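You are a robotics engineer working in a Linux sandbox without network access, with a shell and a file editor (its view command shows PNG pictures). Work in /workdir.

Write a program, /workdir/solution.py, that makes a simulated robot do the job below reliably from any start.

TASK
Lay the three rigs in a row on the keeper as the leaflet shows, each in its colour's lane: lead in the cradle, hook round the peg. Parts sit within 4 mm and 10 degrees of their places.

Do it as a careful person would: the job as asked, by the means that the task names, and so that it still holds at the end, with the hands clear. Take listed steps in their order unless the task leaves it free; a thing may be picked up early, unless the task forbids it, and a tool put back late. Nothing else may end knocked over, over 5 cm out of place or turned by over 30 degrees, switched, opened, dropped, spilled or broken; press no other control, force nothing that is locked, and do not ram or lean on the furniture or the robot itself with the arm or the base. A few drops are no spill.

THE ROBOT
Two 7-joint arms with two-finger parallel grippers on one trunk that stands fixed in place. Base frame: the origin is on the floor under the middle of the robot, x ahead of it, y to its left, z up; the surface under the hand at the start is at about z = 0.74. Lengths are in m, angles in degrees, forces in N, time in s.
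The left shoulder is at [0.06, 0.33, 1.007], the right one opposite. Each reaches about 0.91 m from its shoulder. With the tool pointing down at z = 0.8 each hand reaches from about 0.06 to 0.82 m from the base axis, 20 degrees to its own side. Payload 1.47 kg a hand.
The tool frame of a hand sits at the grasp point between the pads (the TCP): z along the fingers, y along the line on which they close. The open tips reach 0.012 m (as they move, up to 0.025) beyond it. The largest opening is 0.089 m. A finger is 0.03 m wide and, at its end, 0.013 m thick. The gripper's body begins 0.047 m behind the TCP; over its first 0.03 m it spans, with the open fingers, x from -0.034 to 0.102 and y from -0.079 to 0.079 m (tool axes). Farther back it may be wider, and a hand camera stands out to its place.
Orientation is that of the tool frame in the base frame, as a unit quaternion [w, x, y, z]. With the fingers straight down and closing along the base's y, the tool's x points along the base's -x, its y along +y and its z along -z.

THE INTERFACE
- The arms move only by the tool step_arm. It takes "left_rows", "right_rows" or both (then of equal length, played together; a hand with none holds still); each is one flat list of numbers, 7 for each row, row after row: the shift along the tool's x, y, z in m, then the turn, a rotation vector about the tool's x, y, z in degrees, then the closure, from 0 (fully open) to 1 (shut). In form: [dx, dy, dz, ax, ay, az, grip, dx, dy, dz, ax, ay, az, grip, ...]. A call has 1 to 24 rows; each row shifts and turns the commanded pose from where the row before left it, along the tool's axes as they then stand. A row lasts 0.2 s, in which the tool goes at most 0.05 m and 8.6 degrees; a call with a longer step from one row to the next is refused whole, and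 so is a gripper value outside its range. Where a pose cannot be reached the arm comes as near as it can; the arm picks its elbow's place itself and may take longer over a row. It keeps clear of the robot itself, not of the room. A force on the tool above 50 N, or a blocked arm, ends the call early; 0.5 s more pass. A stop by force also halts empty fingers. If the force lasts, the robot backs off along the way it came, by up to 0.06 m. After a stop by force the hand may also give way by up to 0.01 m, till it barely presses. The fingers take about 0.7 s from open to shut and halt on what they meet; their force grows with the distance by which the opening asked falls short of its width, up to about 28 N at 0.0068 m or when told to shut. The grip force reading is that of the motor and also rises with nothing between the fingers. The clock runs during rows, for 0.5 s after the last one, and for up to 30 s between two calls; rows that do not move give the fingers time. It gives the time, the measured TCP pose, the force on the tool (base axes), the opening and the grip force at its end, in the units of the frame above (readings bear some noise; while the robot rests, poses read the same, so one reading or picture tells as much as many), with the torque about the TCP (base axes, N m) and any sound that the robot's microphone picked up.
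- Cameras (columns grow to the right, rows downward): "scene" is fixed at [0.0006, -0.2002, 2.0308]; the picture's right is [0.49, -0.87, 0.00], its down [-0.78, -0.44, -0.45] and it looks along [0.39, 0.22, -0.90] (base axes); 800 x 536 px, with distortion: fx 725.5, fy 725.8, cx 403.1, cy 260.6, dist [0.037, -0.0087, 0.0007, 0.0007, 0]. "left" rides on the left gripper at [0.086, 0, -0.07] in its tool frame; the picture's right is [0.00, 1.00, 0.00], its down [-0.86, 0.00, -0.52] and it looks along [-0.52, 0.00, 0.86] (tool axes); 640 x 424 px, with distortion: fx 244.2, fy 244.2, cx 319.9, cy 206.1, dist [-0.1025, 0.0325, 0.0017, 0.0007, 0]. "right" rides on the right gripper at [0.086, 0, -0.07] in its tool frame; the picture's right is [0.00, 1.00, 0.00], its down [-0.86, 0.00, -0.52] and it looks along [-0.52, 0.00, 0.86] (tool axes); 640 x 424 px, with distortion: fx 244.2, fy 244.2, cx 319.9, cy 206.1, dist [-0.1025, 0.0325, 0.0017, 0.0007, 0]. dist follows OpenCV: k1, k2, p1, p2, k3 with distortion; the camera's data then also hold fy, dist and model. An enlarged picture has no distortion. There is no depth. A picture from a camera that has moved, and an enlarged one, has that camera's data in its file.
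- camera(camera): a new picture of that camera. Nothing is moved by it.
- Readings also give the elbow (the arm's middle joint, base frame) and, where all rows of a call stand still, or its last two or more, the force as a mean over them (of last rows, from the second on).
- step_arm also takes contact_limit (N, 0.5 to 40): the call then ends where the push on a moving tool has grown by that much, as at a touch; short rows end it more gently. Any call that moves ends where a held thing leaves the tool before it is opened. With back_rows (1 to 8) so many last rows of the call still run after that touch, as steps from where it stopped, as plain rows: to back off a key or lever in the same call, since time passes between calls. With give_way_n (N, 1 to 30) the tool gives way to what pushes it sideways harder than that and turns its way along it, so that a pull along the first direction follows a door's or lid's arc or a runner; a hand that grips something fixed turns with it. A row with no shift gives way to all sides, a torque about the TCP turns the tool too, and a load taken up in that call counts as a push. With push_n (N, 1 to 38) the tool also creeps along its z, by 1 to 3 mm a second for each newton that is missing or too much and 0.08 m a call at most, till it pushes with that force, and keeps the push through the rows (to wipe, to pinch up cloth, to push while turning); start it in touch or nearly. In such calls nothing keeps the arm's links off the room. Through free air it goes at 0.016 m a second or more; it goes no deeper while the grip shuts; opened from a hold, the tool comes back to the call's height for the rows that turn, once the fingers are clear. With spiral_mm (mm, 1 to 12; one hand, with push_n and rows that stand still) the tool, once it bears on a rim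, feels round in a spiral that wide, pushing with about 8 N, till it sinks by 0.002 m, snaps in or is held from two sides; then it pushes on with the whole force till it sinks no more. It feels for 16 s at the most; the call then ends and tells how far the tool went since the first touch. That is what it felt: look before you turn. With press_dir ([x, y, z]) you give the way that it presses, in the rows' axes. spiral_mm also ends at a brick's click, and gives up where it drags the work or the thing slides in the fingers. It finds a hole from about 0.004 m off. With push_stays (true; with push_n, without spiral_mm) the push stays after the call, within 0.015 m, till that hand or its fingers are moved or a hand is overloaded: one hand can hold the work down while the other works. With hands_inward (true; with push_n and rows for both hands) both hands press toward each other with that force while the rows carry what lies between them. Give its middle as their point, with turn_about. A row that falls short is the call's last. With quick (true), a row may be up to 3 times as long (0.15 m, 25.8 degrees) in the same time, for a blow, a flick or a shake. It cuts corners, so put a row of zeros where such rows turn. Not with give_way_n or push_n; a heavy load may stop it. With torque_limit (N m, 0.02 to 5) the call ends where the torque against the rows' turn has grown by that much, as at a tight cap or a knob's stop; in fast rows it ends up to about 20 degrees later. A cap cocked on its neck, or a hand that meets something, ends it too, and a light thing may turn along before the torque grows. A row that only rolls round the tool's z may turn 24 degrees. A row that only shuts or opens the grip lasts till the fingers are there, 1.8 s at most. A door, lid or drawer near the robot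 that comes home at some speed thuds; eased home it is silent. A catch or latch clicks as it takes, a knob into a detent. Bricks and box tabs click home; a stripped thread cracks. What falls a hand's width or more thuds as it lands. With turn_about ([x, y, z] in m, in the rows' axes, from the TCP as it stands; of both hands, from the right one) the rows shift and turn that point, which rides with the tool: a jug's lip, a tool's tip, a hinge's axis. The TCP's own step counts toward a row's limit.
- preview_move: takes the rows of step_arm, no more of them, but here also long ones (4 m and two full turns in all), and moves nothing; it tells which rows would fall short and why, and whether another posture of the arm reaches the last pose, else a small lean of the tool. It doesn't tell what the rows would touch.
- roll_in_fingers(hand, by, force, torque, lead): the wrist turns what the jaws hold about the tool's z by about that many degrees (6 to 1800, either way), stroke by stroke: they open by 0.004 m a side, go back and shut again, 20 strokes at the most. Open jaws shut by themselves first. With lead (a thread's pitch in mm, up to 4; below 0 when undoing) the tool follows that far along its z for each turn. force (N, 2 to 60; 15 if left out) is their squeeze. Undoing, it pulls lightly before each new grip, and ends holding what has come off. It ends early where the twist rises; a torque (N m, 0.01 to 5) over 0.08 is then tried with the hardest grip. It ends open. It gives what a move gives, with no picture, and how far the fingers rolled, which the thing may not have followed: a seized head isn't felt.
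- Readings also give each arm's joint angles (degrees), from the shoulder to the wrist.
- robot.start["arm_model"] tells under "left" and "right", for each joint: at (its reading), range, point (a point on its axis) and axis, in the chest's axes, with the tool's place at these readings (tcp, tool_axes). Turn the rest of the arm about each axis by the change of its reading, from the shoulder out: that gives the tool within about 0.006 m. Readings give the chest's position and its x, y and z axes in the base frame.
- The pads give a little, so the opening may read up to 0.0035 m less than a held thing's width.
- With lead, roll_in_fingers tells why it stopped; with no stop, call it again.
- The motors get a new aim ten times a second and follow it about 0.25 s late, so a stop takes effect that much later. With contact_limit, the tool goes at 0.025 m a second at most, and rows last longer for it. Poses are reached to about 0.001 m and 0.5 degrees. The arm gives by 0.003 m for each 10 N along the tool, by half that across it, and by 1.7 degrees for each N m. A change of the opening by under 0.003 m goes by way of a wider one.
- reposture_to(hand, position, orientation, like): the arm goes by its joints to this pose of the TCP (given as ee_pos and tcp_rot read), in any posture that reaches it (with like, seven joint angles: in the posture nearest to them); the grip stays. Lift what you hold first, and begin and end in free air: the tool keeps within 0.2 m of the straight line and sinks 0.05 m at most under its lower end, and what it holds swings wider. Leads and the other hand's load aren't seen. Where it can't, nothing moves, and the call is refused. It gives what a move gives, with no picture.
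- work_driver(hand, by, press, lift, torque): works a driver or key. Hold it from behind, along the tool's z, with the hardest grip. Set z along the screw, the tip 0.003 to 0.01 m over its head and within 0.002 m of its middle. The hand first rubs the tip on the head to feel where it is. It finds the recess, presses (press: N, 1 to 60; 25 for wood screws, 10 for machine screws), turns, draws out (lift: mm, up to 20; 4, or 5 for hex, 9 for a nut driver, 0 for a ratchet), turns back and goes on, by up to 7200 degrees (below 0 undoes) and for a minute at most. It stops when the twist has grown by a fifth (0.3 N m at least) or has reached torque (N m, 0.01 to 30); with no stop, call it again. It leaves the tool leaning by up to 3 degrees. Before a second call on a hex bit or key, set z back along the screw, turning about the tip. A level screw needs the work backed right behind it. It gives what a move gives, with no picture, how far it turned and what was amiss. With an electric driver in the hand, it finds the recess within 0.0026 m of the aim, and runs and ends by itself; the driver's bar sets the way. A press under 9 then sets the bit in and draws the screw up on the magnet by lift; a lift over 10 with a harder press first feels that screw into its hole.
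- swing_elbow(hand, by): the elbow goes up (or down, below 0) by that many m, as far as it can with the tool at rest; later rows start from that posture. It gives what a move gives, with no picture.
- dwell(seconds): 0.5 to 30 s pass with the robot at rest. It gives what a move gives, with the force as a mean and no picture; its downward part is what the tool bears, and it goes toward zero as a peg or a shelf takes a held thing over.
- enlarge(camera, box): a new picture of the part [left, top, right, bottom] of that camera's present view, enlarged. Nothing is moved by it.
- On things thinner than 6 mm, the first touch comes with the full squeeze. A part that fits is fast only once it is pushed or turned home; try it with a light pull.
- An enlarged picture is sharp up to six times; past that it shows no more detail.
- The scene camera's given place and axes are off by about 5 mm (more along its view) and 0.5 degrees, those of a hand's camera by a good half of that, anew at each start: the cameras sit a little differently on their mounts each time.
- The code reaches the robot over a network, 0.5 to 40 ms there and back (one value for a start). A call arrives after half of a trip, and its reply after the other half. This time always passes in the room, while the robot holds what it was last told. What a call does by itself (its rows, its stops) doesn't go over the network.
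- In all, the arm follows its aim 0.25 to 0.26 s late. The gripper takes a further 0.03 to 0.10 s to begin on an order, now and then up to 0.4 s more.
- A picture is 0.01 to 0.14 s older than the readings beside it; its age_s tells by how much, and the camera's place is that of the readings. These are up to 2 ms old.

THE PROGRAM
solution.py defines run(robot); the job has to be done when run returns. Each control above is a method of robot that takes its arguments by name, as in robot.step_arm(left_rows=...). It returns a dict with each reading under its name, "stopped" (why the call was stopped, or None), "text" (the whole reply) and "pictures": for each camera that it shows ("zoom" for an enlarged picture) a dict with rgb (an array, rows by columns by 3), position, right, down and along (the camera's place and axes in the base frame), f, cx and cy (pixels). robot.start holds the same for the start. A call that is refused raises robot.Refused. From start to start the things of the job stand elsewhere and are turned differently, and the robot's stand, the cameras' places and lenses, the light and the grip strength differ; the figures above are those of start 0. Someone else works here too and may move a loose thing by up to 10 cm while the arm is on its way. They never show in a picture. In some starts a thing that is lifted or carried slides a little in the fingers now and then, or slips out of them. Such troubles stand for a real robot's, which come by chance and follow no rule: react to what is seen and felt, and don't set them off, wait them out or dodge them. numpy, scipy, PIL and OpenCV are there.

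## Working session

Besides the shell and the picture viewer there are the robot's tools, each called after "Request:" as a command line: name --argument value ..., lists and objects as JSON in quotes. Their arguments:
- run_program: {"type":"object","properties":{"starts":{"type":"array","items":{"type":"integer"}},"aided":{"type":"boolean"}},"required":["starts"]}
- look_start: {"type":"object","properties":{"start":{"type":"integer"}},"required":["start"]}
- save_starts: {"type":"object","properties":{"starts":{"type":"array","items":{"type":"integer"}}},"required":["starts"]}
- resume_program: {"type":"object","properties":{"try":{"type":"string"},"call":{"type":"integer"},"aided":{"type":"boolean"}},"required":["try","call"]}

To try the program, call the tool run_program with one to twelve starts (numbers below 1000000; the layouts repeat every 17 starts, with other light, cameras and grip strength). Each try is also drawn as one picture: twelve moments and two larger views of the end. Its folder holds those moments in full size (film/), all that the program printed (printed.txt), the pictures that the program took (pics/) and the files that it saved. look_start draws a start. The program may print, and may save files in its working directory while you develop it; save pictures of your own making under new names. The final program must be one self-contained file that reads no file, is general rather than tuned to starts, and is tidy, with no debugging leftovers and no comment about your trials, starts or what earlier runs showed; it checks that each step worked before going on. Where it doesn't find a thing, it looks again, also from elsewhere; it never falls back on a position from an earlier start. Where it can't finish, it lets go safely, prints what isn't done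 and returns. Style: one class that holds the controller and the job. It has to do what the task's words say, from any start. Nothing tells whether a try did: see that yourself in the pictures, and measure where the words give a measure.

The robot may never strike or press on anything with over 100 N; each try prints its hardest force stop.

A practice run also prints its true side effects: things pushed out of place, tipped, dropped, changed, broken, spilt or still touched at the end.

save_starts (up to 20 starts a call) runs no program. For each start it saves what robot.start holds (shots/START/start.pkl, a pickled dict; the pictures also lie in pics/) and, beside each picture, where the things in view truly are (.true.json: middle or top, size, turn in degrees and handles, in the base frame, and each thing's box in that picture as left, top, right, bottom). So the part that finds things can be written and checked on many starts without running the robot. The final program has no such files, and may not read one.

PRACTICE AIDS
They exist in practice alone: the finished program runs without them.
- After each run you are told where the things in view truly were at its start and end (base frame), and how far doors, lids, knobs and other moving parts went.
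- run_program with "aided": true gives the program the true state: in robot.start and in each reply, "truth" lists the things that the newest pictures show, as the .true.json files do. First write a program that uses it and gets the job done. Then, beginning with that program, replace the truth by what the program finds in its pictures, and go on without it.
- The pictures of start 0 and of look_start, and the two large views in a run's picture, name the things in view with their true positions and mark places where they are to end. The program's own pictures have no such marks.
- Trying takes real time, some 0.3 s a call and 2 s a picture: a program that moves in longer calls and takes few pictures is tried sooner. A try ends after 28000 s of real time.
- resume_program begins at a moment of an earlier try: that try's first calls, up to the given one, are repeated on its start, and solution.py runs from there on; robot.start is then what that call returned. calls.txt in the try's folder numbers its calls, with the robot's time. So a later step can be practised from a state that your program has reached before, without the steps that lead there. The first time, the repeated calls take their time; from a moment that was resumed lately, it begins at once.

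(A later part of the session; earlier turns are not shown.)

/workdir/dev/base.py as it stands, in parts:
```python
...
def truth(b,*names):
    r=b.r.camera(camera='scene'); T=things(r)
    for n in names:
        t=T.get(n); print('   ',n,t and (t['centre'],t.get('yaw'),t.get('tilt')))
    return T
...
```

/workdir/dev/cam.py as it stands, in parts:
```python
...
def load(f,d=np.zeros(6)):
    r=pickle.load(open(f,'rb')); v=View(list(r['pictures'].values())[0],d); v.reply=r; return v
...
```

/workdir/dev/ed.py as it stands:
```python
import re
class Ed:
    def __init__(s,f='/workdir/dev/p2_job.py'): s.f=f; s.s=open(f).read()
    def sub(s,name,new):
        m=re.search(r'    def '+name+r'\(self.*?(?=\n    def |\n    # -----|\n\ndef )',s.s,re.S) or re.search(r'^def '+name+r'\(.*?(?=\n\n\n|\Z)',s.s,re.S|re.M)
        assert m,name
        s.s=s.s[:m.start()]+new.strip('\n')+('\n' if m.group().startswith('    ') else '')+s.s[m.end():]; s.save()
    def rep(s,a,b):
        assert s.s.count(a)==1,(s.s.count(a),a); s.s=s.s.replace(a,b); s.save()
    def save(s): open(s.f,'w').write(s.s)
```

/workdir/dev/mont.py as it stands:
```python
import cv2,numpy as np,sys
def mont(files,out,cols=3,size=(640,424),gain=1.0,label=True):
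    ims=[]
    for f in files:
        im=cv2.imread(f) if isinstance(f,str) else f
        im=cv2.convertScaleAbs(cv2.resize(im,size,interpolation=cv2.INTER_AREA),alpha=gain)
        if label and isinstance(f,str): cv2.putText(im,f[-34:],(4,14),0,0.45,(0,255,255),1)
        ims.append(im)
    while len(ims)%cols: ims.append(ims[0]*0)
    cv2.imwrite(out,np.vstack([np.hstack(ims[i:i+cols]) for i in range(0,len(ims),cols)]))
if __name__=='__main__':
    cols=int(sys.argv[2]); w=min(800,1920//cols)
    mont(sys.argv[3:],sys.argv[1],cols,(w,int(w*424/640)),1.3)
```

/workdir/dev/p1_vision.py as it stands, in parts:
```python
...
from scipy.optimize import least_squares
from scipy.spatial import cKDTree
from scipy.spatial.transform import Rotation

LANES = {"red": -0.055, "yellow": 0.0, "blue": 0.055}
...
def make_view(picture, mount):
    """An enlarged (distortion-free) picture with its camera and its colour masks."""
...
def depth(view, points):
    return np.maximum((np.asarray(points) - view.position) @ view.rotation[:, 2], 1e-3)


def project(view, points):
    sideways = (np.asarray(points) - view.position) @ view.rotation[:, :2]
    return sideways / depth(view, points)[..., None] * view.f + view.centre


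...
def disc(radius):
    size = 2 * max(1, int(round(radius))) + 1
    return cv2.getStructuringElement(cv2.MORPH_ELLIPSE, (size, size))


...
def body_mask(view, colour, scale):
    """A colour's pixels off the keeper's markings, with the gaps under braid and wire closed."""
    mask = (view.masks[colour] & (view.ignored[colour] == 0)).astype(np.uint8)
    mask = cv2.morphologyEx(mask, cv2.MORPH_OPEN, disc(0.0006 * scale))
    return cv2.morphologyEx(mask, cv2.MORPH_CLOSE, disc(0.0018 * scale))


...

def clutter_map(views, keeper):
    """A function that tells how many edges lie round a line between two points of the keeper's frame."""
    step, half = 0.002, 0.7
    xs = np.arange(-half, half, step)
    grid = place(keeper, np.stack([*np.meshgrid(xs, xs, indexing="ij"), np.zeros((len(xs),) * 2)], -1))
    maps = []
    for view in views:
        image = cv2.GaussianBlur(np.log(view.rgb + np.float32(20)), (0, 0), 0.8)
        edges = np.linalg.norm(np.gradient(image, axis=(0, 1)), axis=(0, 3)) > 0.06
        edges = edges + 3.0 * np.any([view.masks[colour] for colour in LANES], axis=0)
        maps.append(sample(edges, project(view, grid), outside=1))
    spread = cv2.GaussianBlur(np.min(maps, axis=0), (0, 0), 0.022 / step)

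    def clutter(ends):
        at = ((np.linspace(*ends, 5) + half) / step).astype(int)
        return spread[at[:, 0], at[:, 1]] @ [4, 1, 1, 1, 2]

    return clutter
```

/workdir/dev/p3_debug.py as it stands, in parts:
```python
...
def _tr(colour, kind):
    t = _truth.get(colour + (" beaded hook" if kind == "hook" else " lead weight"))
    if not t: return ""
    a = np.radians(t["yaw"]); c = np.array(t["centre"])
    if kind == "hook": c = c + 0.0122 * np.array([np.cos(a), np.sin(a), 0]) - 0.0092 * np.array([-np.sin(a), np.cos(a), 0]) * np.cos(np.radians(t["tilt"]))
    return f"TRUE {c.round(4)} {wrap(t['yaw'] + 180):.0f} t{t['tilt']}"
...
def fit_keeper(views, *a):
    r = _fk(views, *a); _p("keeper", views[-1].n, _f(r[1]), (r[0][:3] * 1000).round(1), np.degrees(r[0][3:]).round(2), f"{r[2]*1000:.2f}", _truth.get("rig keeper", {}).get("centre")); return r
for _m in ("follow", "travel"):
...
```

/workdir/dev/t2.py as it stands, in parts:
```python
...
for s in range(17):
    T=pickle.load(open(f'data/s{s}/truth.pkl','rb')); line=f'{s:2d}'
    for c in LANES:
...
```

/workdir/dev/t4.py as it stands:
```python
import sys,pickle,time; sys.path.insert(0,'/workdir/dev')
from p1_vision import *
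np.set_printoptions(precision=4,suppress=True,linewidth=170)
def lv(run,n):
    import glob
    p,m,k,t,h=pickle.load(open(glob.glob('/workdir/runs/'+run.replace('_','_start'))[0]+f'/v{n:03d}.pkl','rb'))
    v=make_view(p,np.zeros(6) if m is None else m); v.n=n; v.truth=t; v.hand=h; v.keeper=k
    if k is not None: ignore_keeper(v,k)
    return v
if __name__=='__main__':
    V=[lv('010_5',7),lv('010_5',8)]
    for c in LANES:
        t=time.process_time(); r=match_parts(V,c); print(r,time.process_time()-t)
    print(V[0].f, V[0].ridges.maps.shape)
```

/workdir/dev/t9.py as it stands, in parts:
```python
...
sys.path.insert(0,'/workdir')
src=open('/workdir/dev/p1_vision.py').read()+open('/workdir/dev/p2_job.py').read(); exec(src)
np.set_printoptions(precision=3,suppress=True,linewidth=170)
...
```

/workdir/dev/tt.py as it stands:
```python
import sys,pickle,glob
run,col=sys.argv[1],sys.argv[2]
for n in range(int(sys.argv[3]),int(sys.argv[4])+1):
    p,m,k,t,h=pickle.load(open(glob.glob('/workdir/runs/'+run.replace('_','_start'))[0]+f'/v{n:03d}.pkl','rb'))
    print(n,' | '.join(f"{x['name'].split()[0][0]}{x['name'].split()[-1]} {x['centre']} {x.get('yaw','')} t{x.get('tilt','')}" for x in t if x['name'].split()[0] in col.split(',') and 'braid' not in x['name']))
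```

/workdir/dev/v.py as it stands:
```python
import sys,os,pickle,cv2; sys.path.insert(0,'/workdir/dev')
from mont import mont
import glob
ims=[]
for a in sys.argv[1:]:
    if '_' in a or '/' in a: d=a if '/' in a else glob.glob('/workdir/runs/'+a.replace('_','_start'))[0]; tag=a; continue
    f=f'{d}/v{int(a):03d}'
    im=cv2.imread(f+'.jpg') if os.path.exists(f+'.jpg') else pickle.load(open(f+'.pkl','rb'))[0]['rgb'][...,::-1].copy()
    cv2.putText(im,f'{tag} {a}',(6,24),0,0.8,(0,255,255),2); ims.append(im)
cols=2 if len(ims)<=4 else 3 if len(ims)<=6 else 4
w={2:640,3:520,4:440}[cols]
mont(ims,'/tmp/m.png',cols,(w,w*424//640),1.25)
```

View /tmp/m.png

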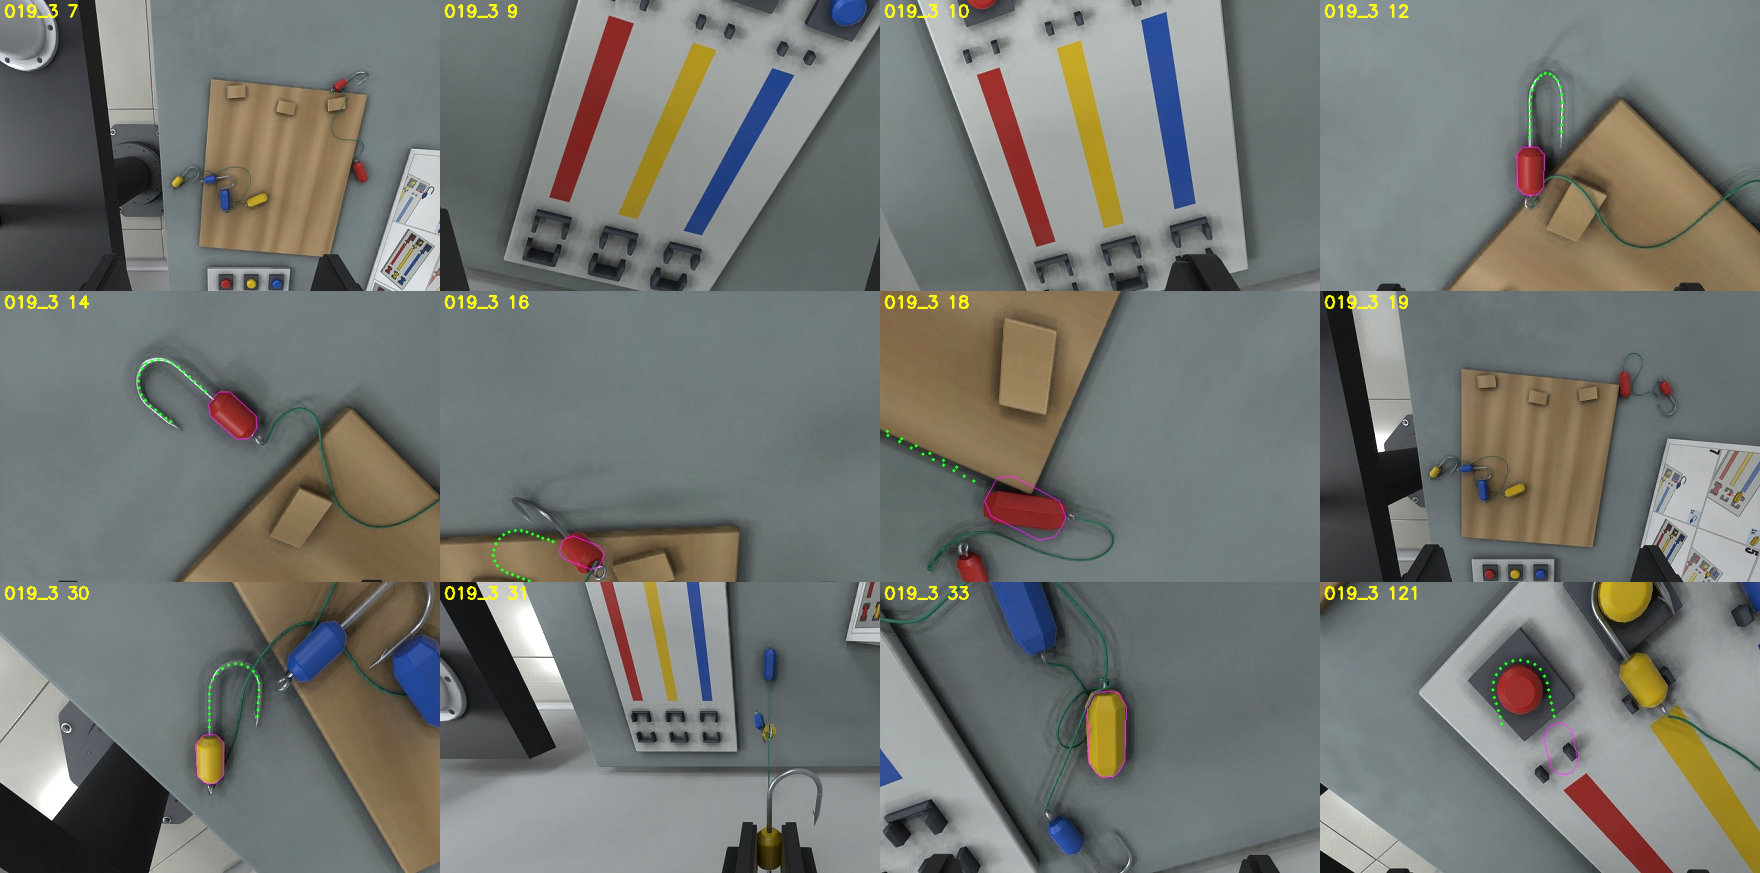

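```bash
cd /workdir; awk '$1+0>=72 && $1+0<=104' runs/019_start3/log.txt | grep -v " fit " | sed -E 's/ +/ /g' | cut -c1-170; awk '$2+0>=72 && $2+0<=104' runs/019_start3/calls.txt | tr '\n' ';'; ls runs/019_start3/film runs/019_start3/pics | head -30; python3 dev/tt.py 019_3 red 13 19;  python3 dev/v.py 019_3 13 15 16 17
```

```text
 72.9 -> [0.6276 0.2734 0.7461 82.6 -0.0 162.9]
 72.9 pick left red hook [0.6276 0.2734 0.7461 82.6 -0.0 162.9] 0.004
 80.8 follow left the force on the tool [0.6282 0.2733 0.7429 82.5 0.2 6.9] off [ 1.1 -0.1 0.7] F [-0.8, 0.1, 1.1] w 0.0224 J3 -2.2 cr 0.000
 86.1 -> None None
 86.1 -> False
 86.1 fetch red hook
 86.1 examine left red hook
 103.1 -> None
 103.1 -> False
 103.1 survey red
57 72.0 s step_arm;58 72.9 s step_arm;59 72.9 s enlarge;60 76.4 s reposture_to;61 78.0 s step_arm;62 80.8 s step_arm;63 82.1 s step_arm;64 83.0 s step_arm;65 83.9 s step_arm;66 84.6 s step_arm;67 86.1 s step_arm;68 87.4 s step_arm;69 88.3 s step_arm;70 88.4 s enlarge;71 89.7 s step_arm;72 90.6 s step_arm;73 90.6 s enlarge;74 92.9 s step_arm;75 98.4 s reposture_to;76 99.7 s step_arm;77 100.7 s step_arm;78 100.7 s enlarge;79 102.1 s step_arm;80 103.1 s step_arm;81 103.1 s enlarge;runs/019_start3/film:
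00_0s.png
01_22s.png
02_60s.png
03_84s.png
04_125s.png
05_162s.png
06_230s.png
07_288s.png
08_397s.png
09_489s.png
10_640s.png
11_705s.png

runs/019_start3/pics:
000_left.json
000_left.png
000_right.json
000_right.png
000_scene.json
000_scene.png
005_zoom.json
005_zoom.png
008_zoom.json
008_zoom.png
012_zoom.json
012_zoom.png
017_zoom.json
017_zoom.png
021_zoom.json
13 rhook [0.618, 0.284, 0.745] -126.0 t166 | rweight [0.668, 0.096, 0.748] -60.0 t60
14 rhook [0.619, 0.287, 0.745] -96.0 t166 | rweight [0.668, 0.096, 0.748] -60.0 t60
15 rhook [0.56, 0.252, 0.764] -160.0 t56 | rweight [0.666, 0.139, 0.748] -62.0 t60
16 rhook [0.564, 0.257, 0.766] -5.0 t70 | rweight [0.666, 0.139, 0.748] -62.0 t60
17 rhook [0.735, 0.209, 0.745] -145.0 t13 | rweight [0.669, 0.233, 0.748] -78.0 t120
18 rhook [0.736, 0.21, 0.745] -152.0 t13 | rweight [0.669, 0.233, 0.748] -78.0 t120
19 rhook [0.744, 0.209, 0.745] 129.0 t14 | rweight [0.669, 0.233, 0.748] -78.0 t120
```

View /tmp/m.png

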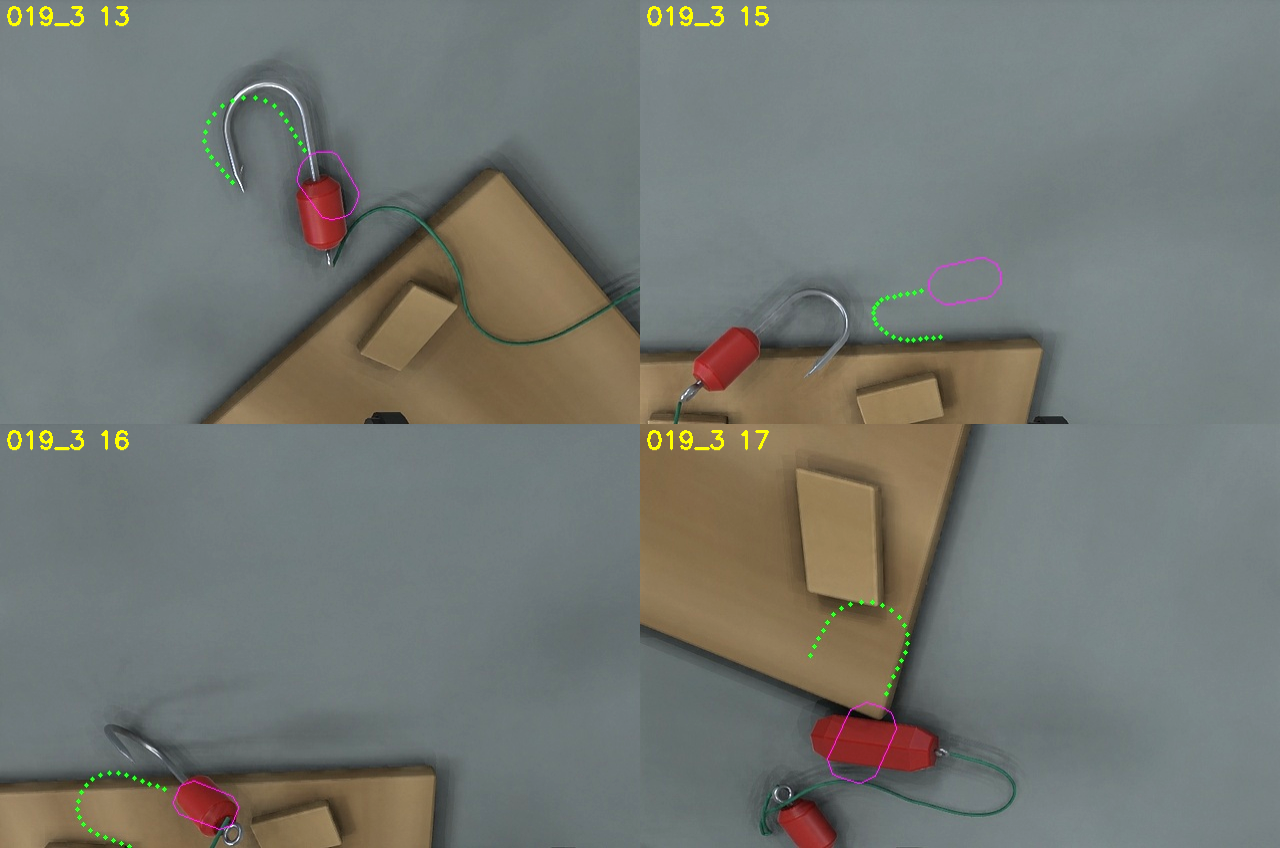

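```bash
cd /workdir; ls runs/005_start1 runs/005_start1/pics | head -50; cat runs/005_start1/calls.txt | head -30 | tr '\n' ';'
```

```text
runs/005_start1:
blue_hook0.pkl
blue_hook0.png
blue_hook1.pkl
blue_hook1.png
blue_lead0.pkl
blue_lead0.png
blue_lead1.pkl
blue_lead1.png
calls.txt
film
film.png
k0.pkl
k0.png
k1.pkl
k1.png
k2.pkl
k2.png
ov.pkl
ov.png
ov2.pkl
ov2.png
ovz.pkl
ovz.png
pics
printed.txt
red_hook0.pkl
red_hook0.png
red_hook1.pkl
red_hook1.png
red_lead0.pkl
red_lead0.png
red_lead1.pkl
red_lead1.png
solution.py
truth.pkl
yellow_hook0.pkl
yellow_hook0.png
yellow_hook1.pkl
yellow_hook1.png
yellow_lead0.pkl
yellow_lead0.png
yellow_lead1.pkl
yellow_lead1.png

runs/005_start1/pics:
000_left.json
000_left.png
000_right.json
000_right.png
1 4.3 s reposture_to;2 7.0 s reposture_to;3 9.3 s step_arm;4 9.3 s camera;5 9.3 s enlarge;6 11.8 s step_arm;7 11.8 s camera;8 14.3 s step_arm;9 14.4 s camera;10 17.4 s step_arm;11 17.5 s camera;12 20.4 s step_arm;13 20.4 s camera;14 23.8 s step_arm;15 27.4 s step_arm;16 27.4 s enlarge;17 32.1 s step_arm;18 32.1 s enlarge;19 36.1 s step_arm;20 36.1 s enlarge;21 40.8 s step_arm;22 40.8 s enlarge;23 46.0 s step_arm;24 46.0 s enlarge;25 50.8 s step_arm;26 50.9 s enlarge;27 52.7 s step_arm;28 55.4 s step_arm;29 57.3 s step_arm;30 59.6 s step_arm;
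```

```bash
cd /workdir/dev; cat > /tmp/ov.py <<'EOF'
import sys,glob,cv2,numpy as np; sys.path.insert(0,'/workdir/dev')
from mont import mont
ims=[]
for s in map(int,sys.argv[1:]):
    im=cv2.imread(glob.glob(f'/workdir/runs/00[56]_start{s}/ovz.png')[0]); cv2.putText(im,str(s),(6,34),0,1.2,(0,255,255),2); ims.append(im)
print(im.shape); mont(ims,'/tmp/m.png',3,(640,424),1.25)
EOF
python3 /tmp/ov.py 1 2 3 8 9 11 12 13 15
```

```text
(422, 640, 3)
```

View /tmp/m.png

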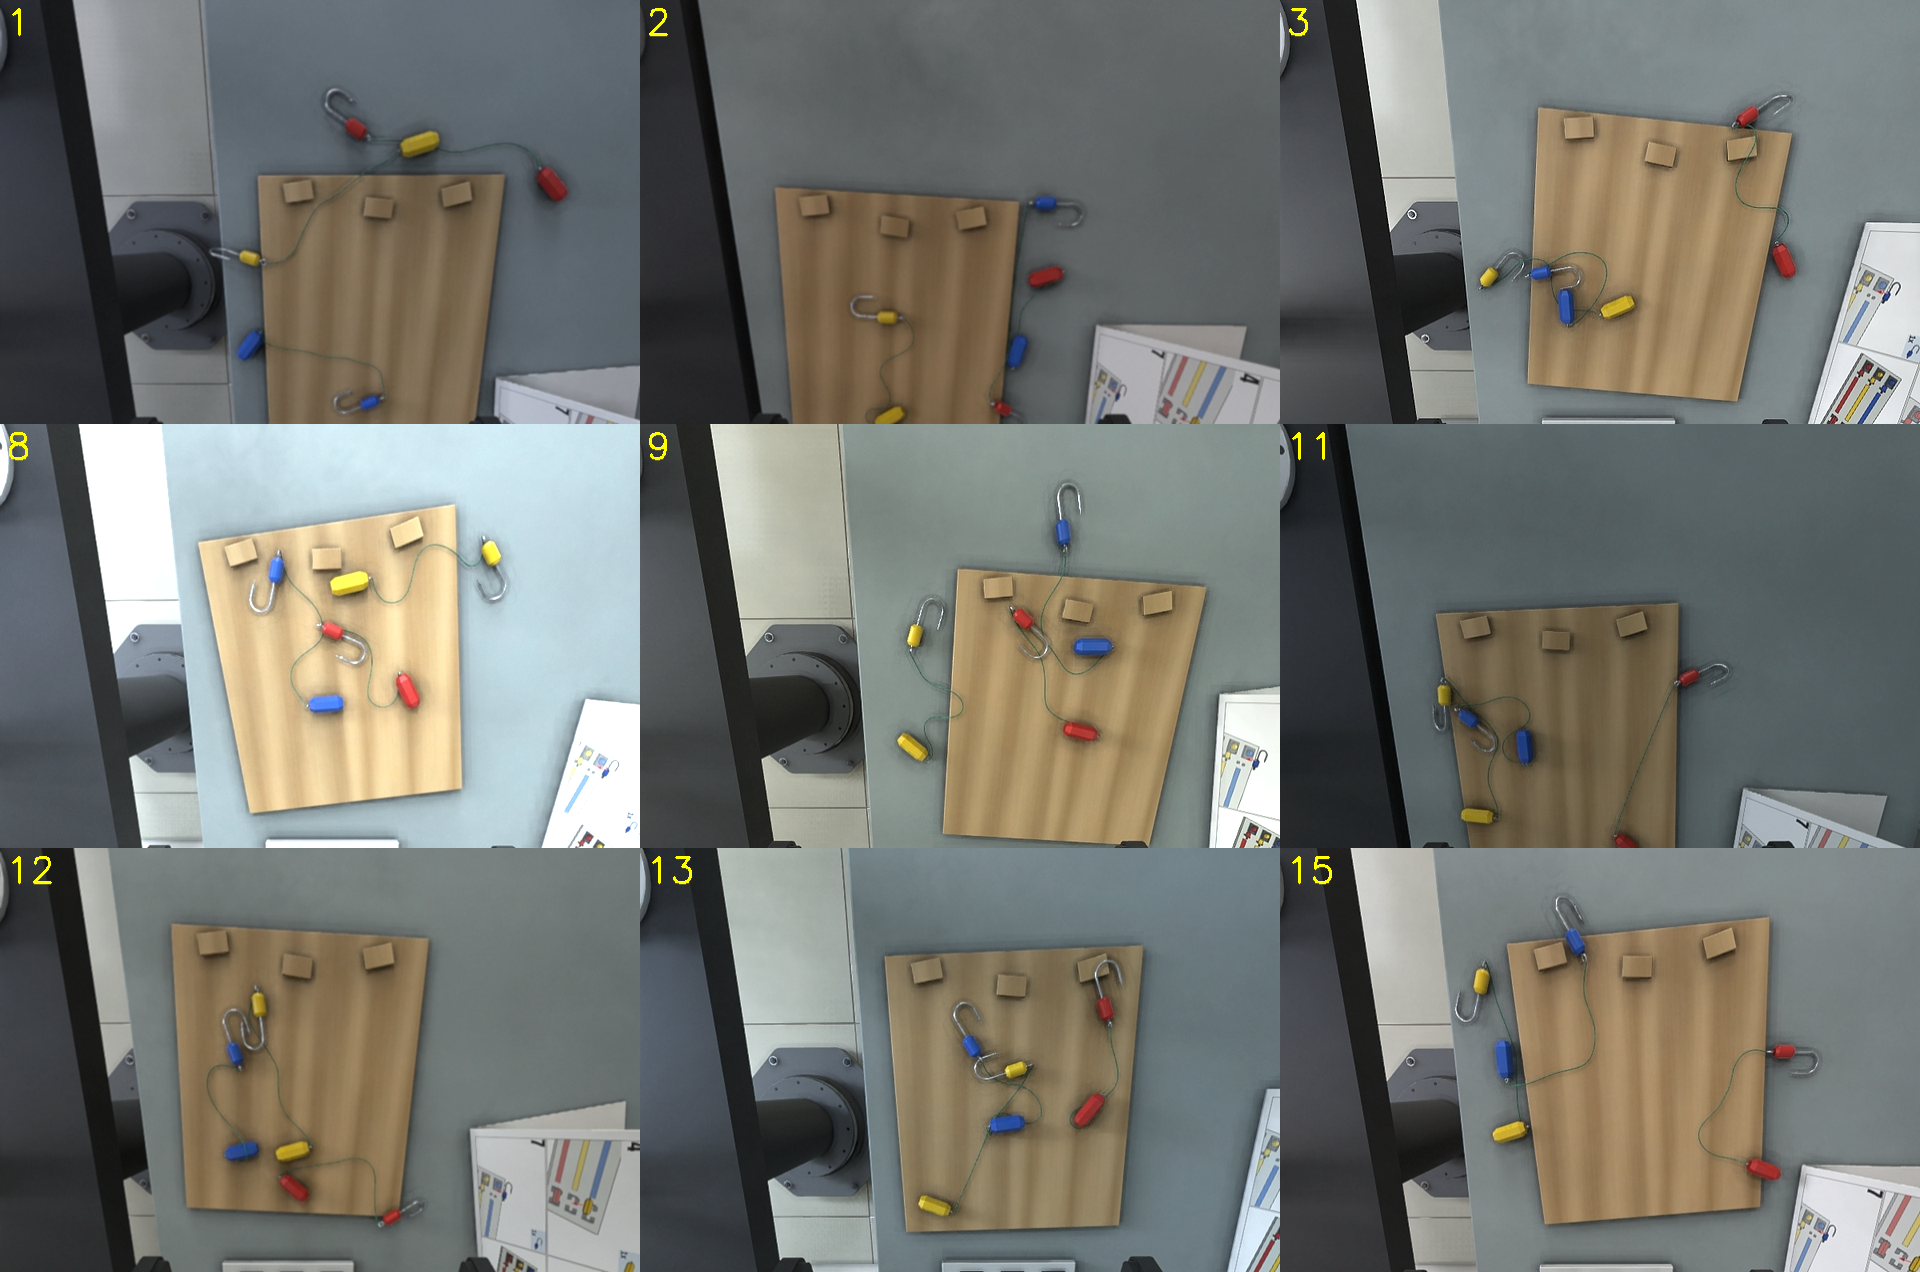

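```bash
cd /workdir/dev; cat > /tmp/ov2.py <<'EOF'
import sys,glob,cv2,numpy as np; sys.path.insert(0,'/workdir/dev')
from mont import mont
ims=[]
for a in sys.argv[1:]:
    s,n=a.split(':'); im=cv2.imread(glob.glob(f'/workdir/runs/00[56]_start{s}/{n}.png')[0]); im=np.clip(im*(130/im.mean()),0,255).astype(np.uint8); cv2.putText(im,a,(6,34),0,1,(0,255,255),2); ims.append(im)
mont(ims,'/tmp/m.png',3,(600,398),1.25)
EOF
python3 /tmp/ov2.py 3:blue_hook0 3:blue_lead0 8:red_hook0 9:red_hook0 11:blue_hook0 12:yellow_hook0 13:yellow_hook0 13:blue_lead0 15:blue_lead0
```

```text
(no output)
```

View /tmp/m.png

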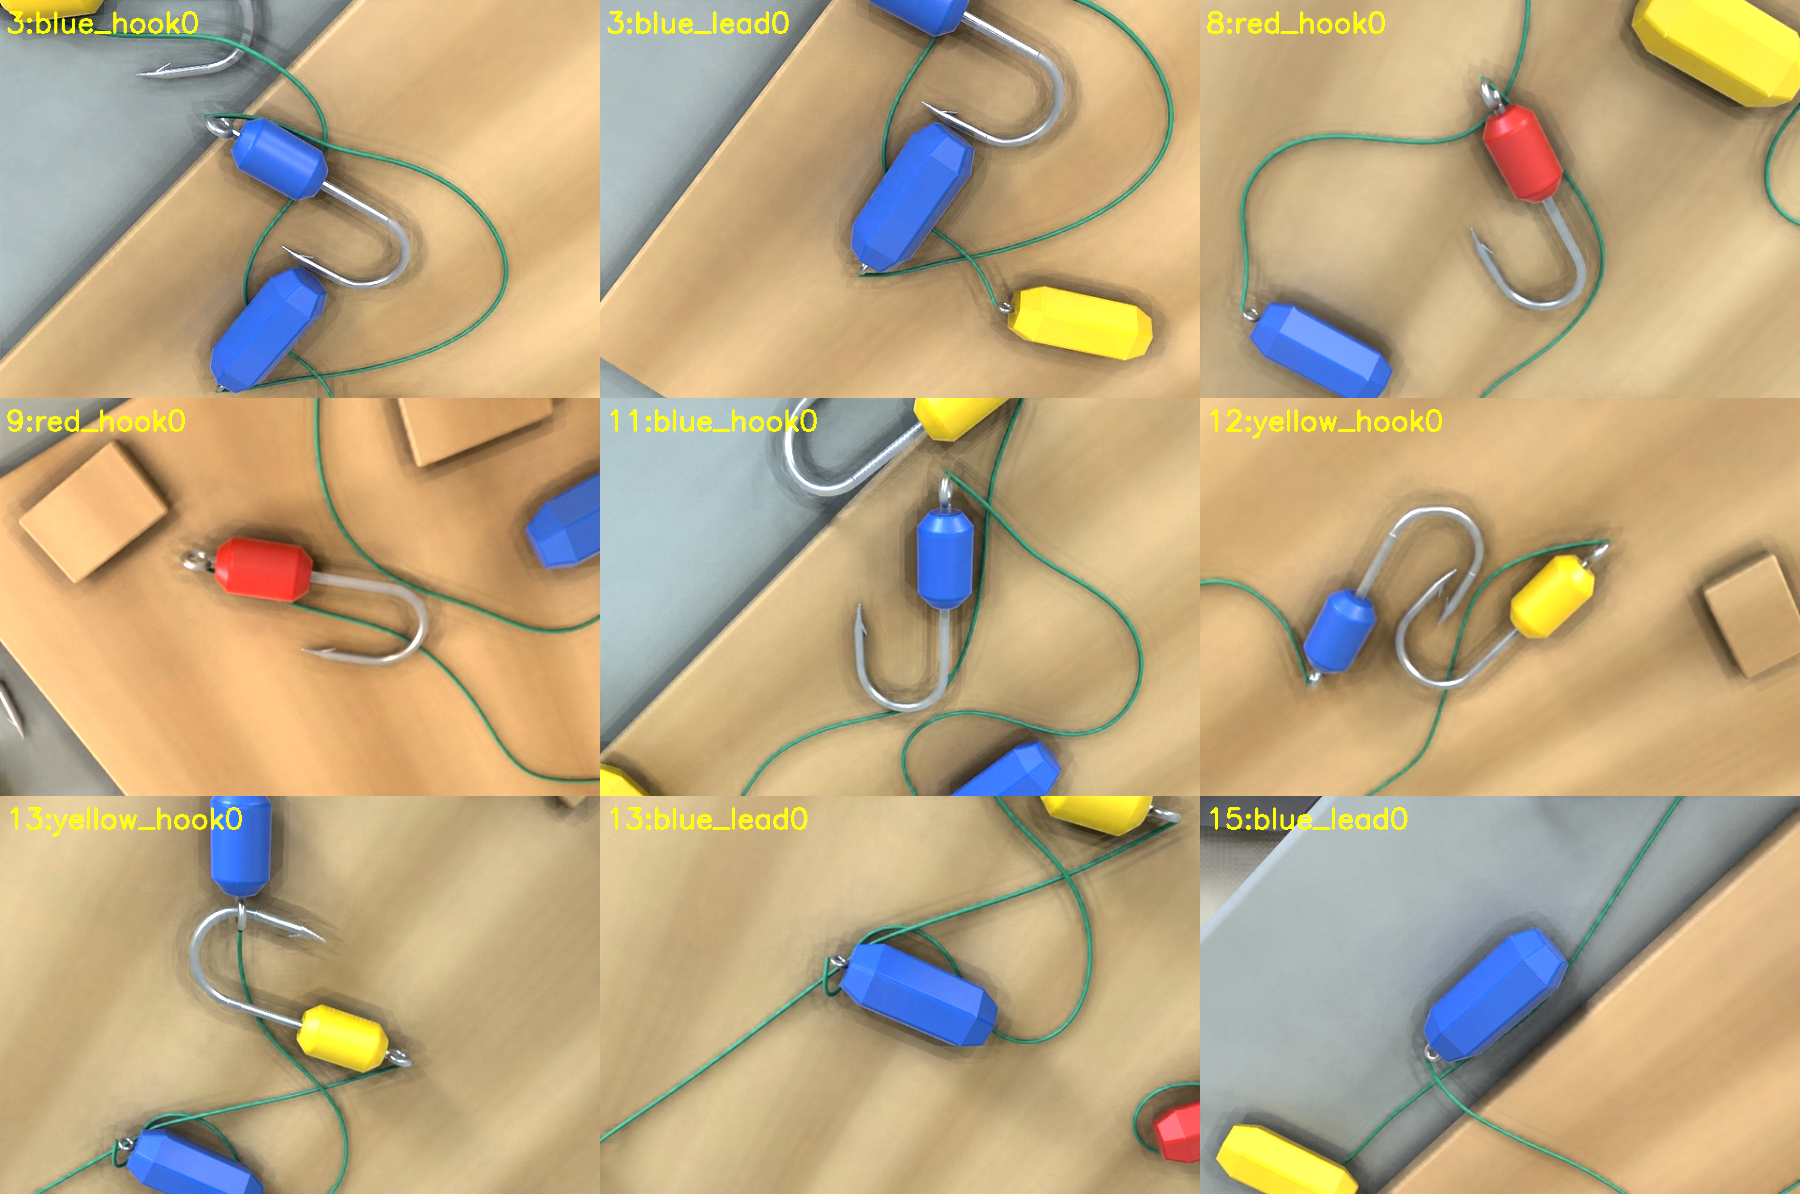

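```bash
cd /workdir/dev; cat > /tmp/e3.py <<'EOF'
import sys; sys.path.insert(0,'/workdir/dev')
from ed import Ed
v=Ed('/workdir/dev/p1_vision.py')
v.rep('''from scipy.spatial import cKDTree
''','''from scipy.sparse import coo_matrix
from scipy.sparse.csgraph import dijkstra
from scipy.spatial import cKDTree
''')
v.rep('''def clutter_map(views, keeper):''','''def braid_mask(view, ends):
    """The pixels of the braid between two points: the cheapest way along thin green lines and under parts."""
    red, green, _ = cv2.split(np.log(cv2.GaussianBlur(view.rgb.astype(np.float32), (0, 0), 0.7) + 20))
    line = cv2.morphologyEx(green - red, cv2.MORPH_TOPHAT, disc(3))
    line = np.clip((line - np.median(line)) / 0.08, 0, 1)
    line[np.any([view.masks[colour] for colour in LANES], axis=0)] = 0.6
    cost = (1 + 12 * (1 - line) ** 2).ravel()
    index = np.arange(line.size).reshape(line.shape)
    links = ((index[:-1], index[1:], 1), (index[:, :-1], index[:, 1:], 1),
             (index[:-1, :-1], index[1:, 1:], 1.4), (index[1:, :-1], index[:-1, 1:], 1.4))
    one, other, length = np.hstack([np.broadcast_arrays(a.ravel(), b.ravel(), c) for a, b, c in links])
    one, other = one.astype(int), other.astype(int)
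    graph = coo_matrix((length * (cost[one] + cost[other]) / 2, (one, other)), shape=(line.size,) * 2)
    columns, rows = np.clip(project(view, ends), 0, np.array(line.shape[::-1]) - 1).astype(int).T
    detour = dijkstra(graph.tocsr(), directed=False, indices=index[rows, columns]).sum(0)
    return (detour < detour.min() + 8).reshape(line.shape)


def lying_on(view, colour, ends):
    """The colours of other rigs that have a part on or right by the braid between two points."""
    scale = view.f / depth(view, ends.mean(0))
    zone = cv2.dilate(braid_mask(view, ends).astype(np.uint8), disc(0.005 * scale))
    return [other for other in LANES if other != colour and (body_mask(view, other, scale) & zone).any()]


def clutter_map(views, keeper):''')
EOF
python3 /tmp/e3.py; cat > ta.py <<'EOF'
from t4 import *
import glob,json
from mont import mont
ims=[]
for s in map(int,sys.argv[1:]):
    d=glob.glob(f'/workdir/runs/00[56]_start{s}')[0]; p=pickle.load(open(d+'/ovz.pkl','rb')); T=pickle.load(open(d+'/truth.pkl','rb'))
    p=p[0] if isinstance(p,tuple) else p
    T=T if isinstance(T,dict) and 'rig keeper' in T else {x['name']:x for x in T}
    v=make_view(p,np.zeros(6)); im=v.rgb[...,::-1].copy(); o=[]
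    for c,col in zip(LANES,((0,0,255),(0,255,255),(255,100,0))):
        t=T[c+' beaded hook']; a=np.radians(t['yaw']); h=np.array(t['centre'])+0.03*np.array([np.cos(a),np.sin(a),0])-0.0092*np.array([-np.sin(a),np.cos(a),0])*np.cos(np.radians(t['tilt']))
        t=T[c+' lead weight']; ends=np.array([h,t['centre']]); t0=time.process_time()
        im[braid_mask(v,ends)]=col; o.append((c,lying_on(v,c,ends)))
    print(s,[x for x in o if x[1]],round(time.process_time()-t0,1)); cv2.putText(im,str(s),(6,34),0,1.2,(0,255,255),2); ims.append(im)
mont(ims,'/tmp/m.png',3,(640,424),1.25)
EOF
python3 ta.py 0 4 5 6 7 10 14 16; python3 ta.py 1 2 3 8 9 11 12 13 15
```

```text
Traceback (most recent call last):
  File "/workdir/dev/ta.py", line 9, in <module>
    v=make_view(p,np.zeros(6)); im=v.rgb[...,::-1].copy(); o=[]
  File "/workdir/dev/p1_vision.py", line 92, in make_view
    given = Rotation.from_matrix(np.array([picture["right"], picture["down"], picture["along"]]).T)
                                           ~~~~~~~^^^^^^^^^
KeyError: 'right'
Traceback (most recent call last):
  File "/workdir/dev/ta.py", line 9, in <module>
    v=make_view(p,np.zeros(6)); im=v.rgb[...,::-1].copy(); o=[]
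  File "/workdir/dev/p1_vision.py", line 92, in make_view
    given = Rotation.from_matrix(np.array([picture["right"], picture["down"], picture["along"]]).T)
                                           ~~~~~~~^^^^^^^^^
KeyError: 'right'
```

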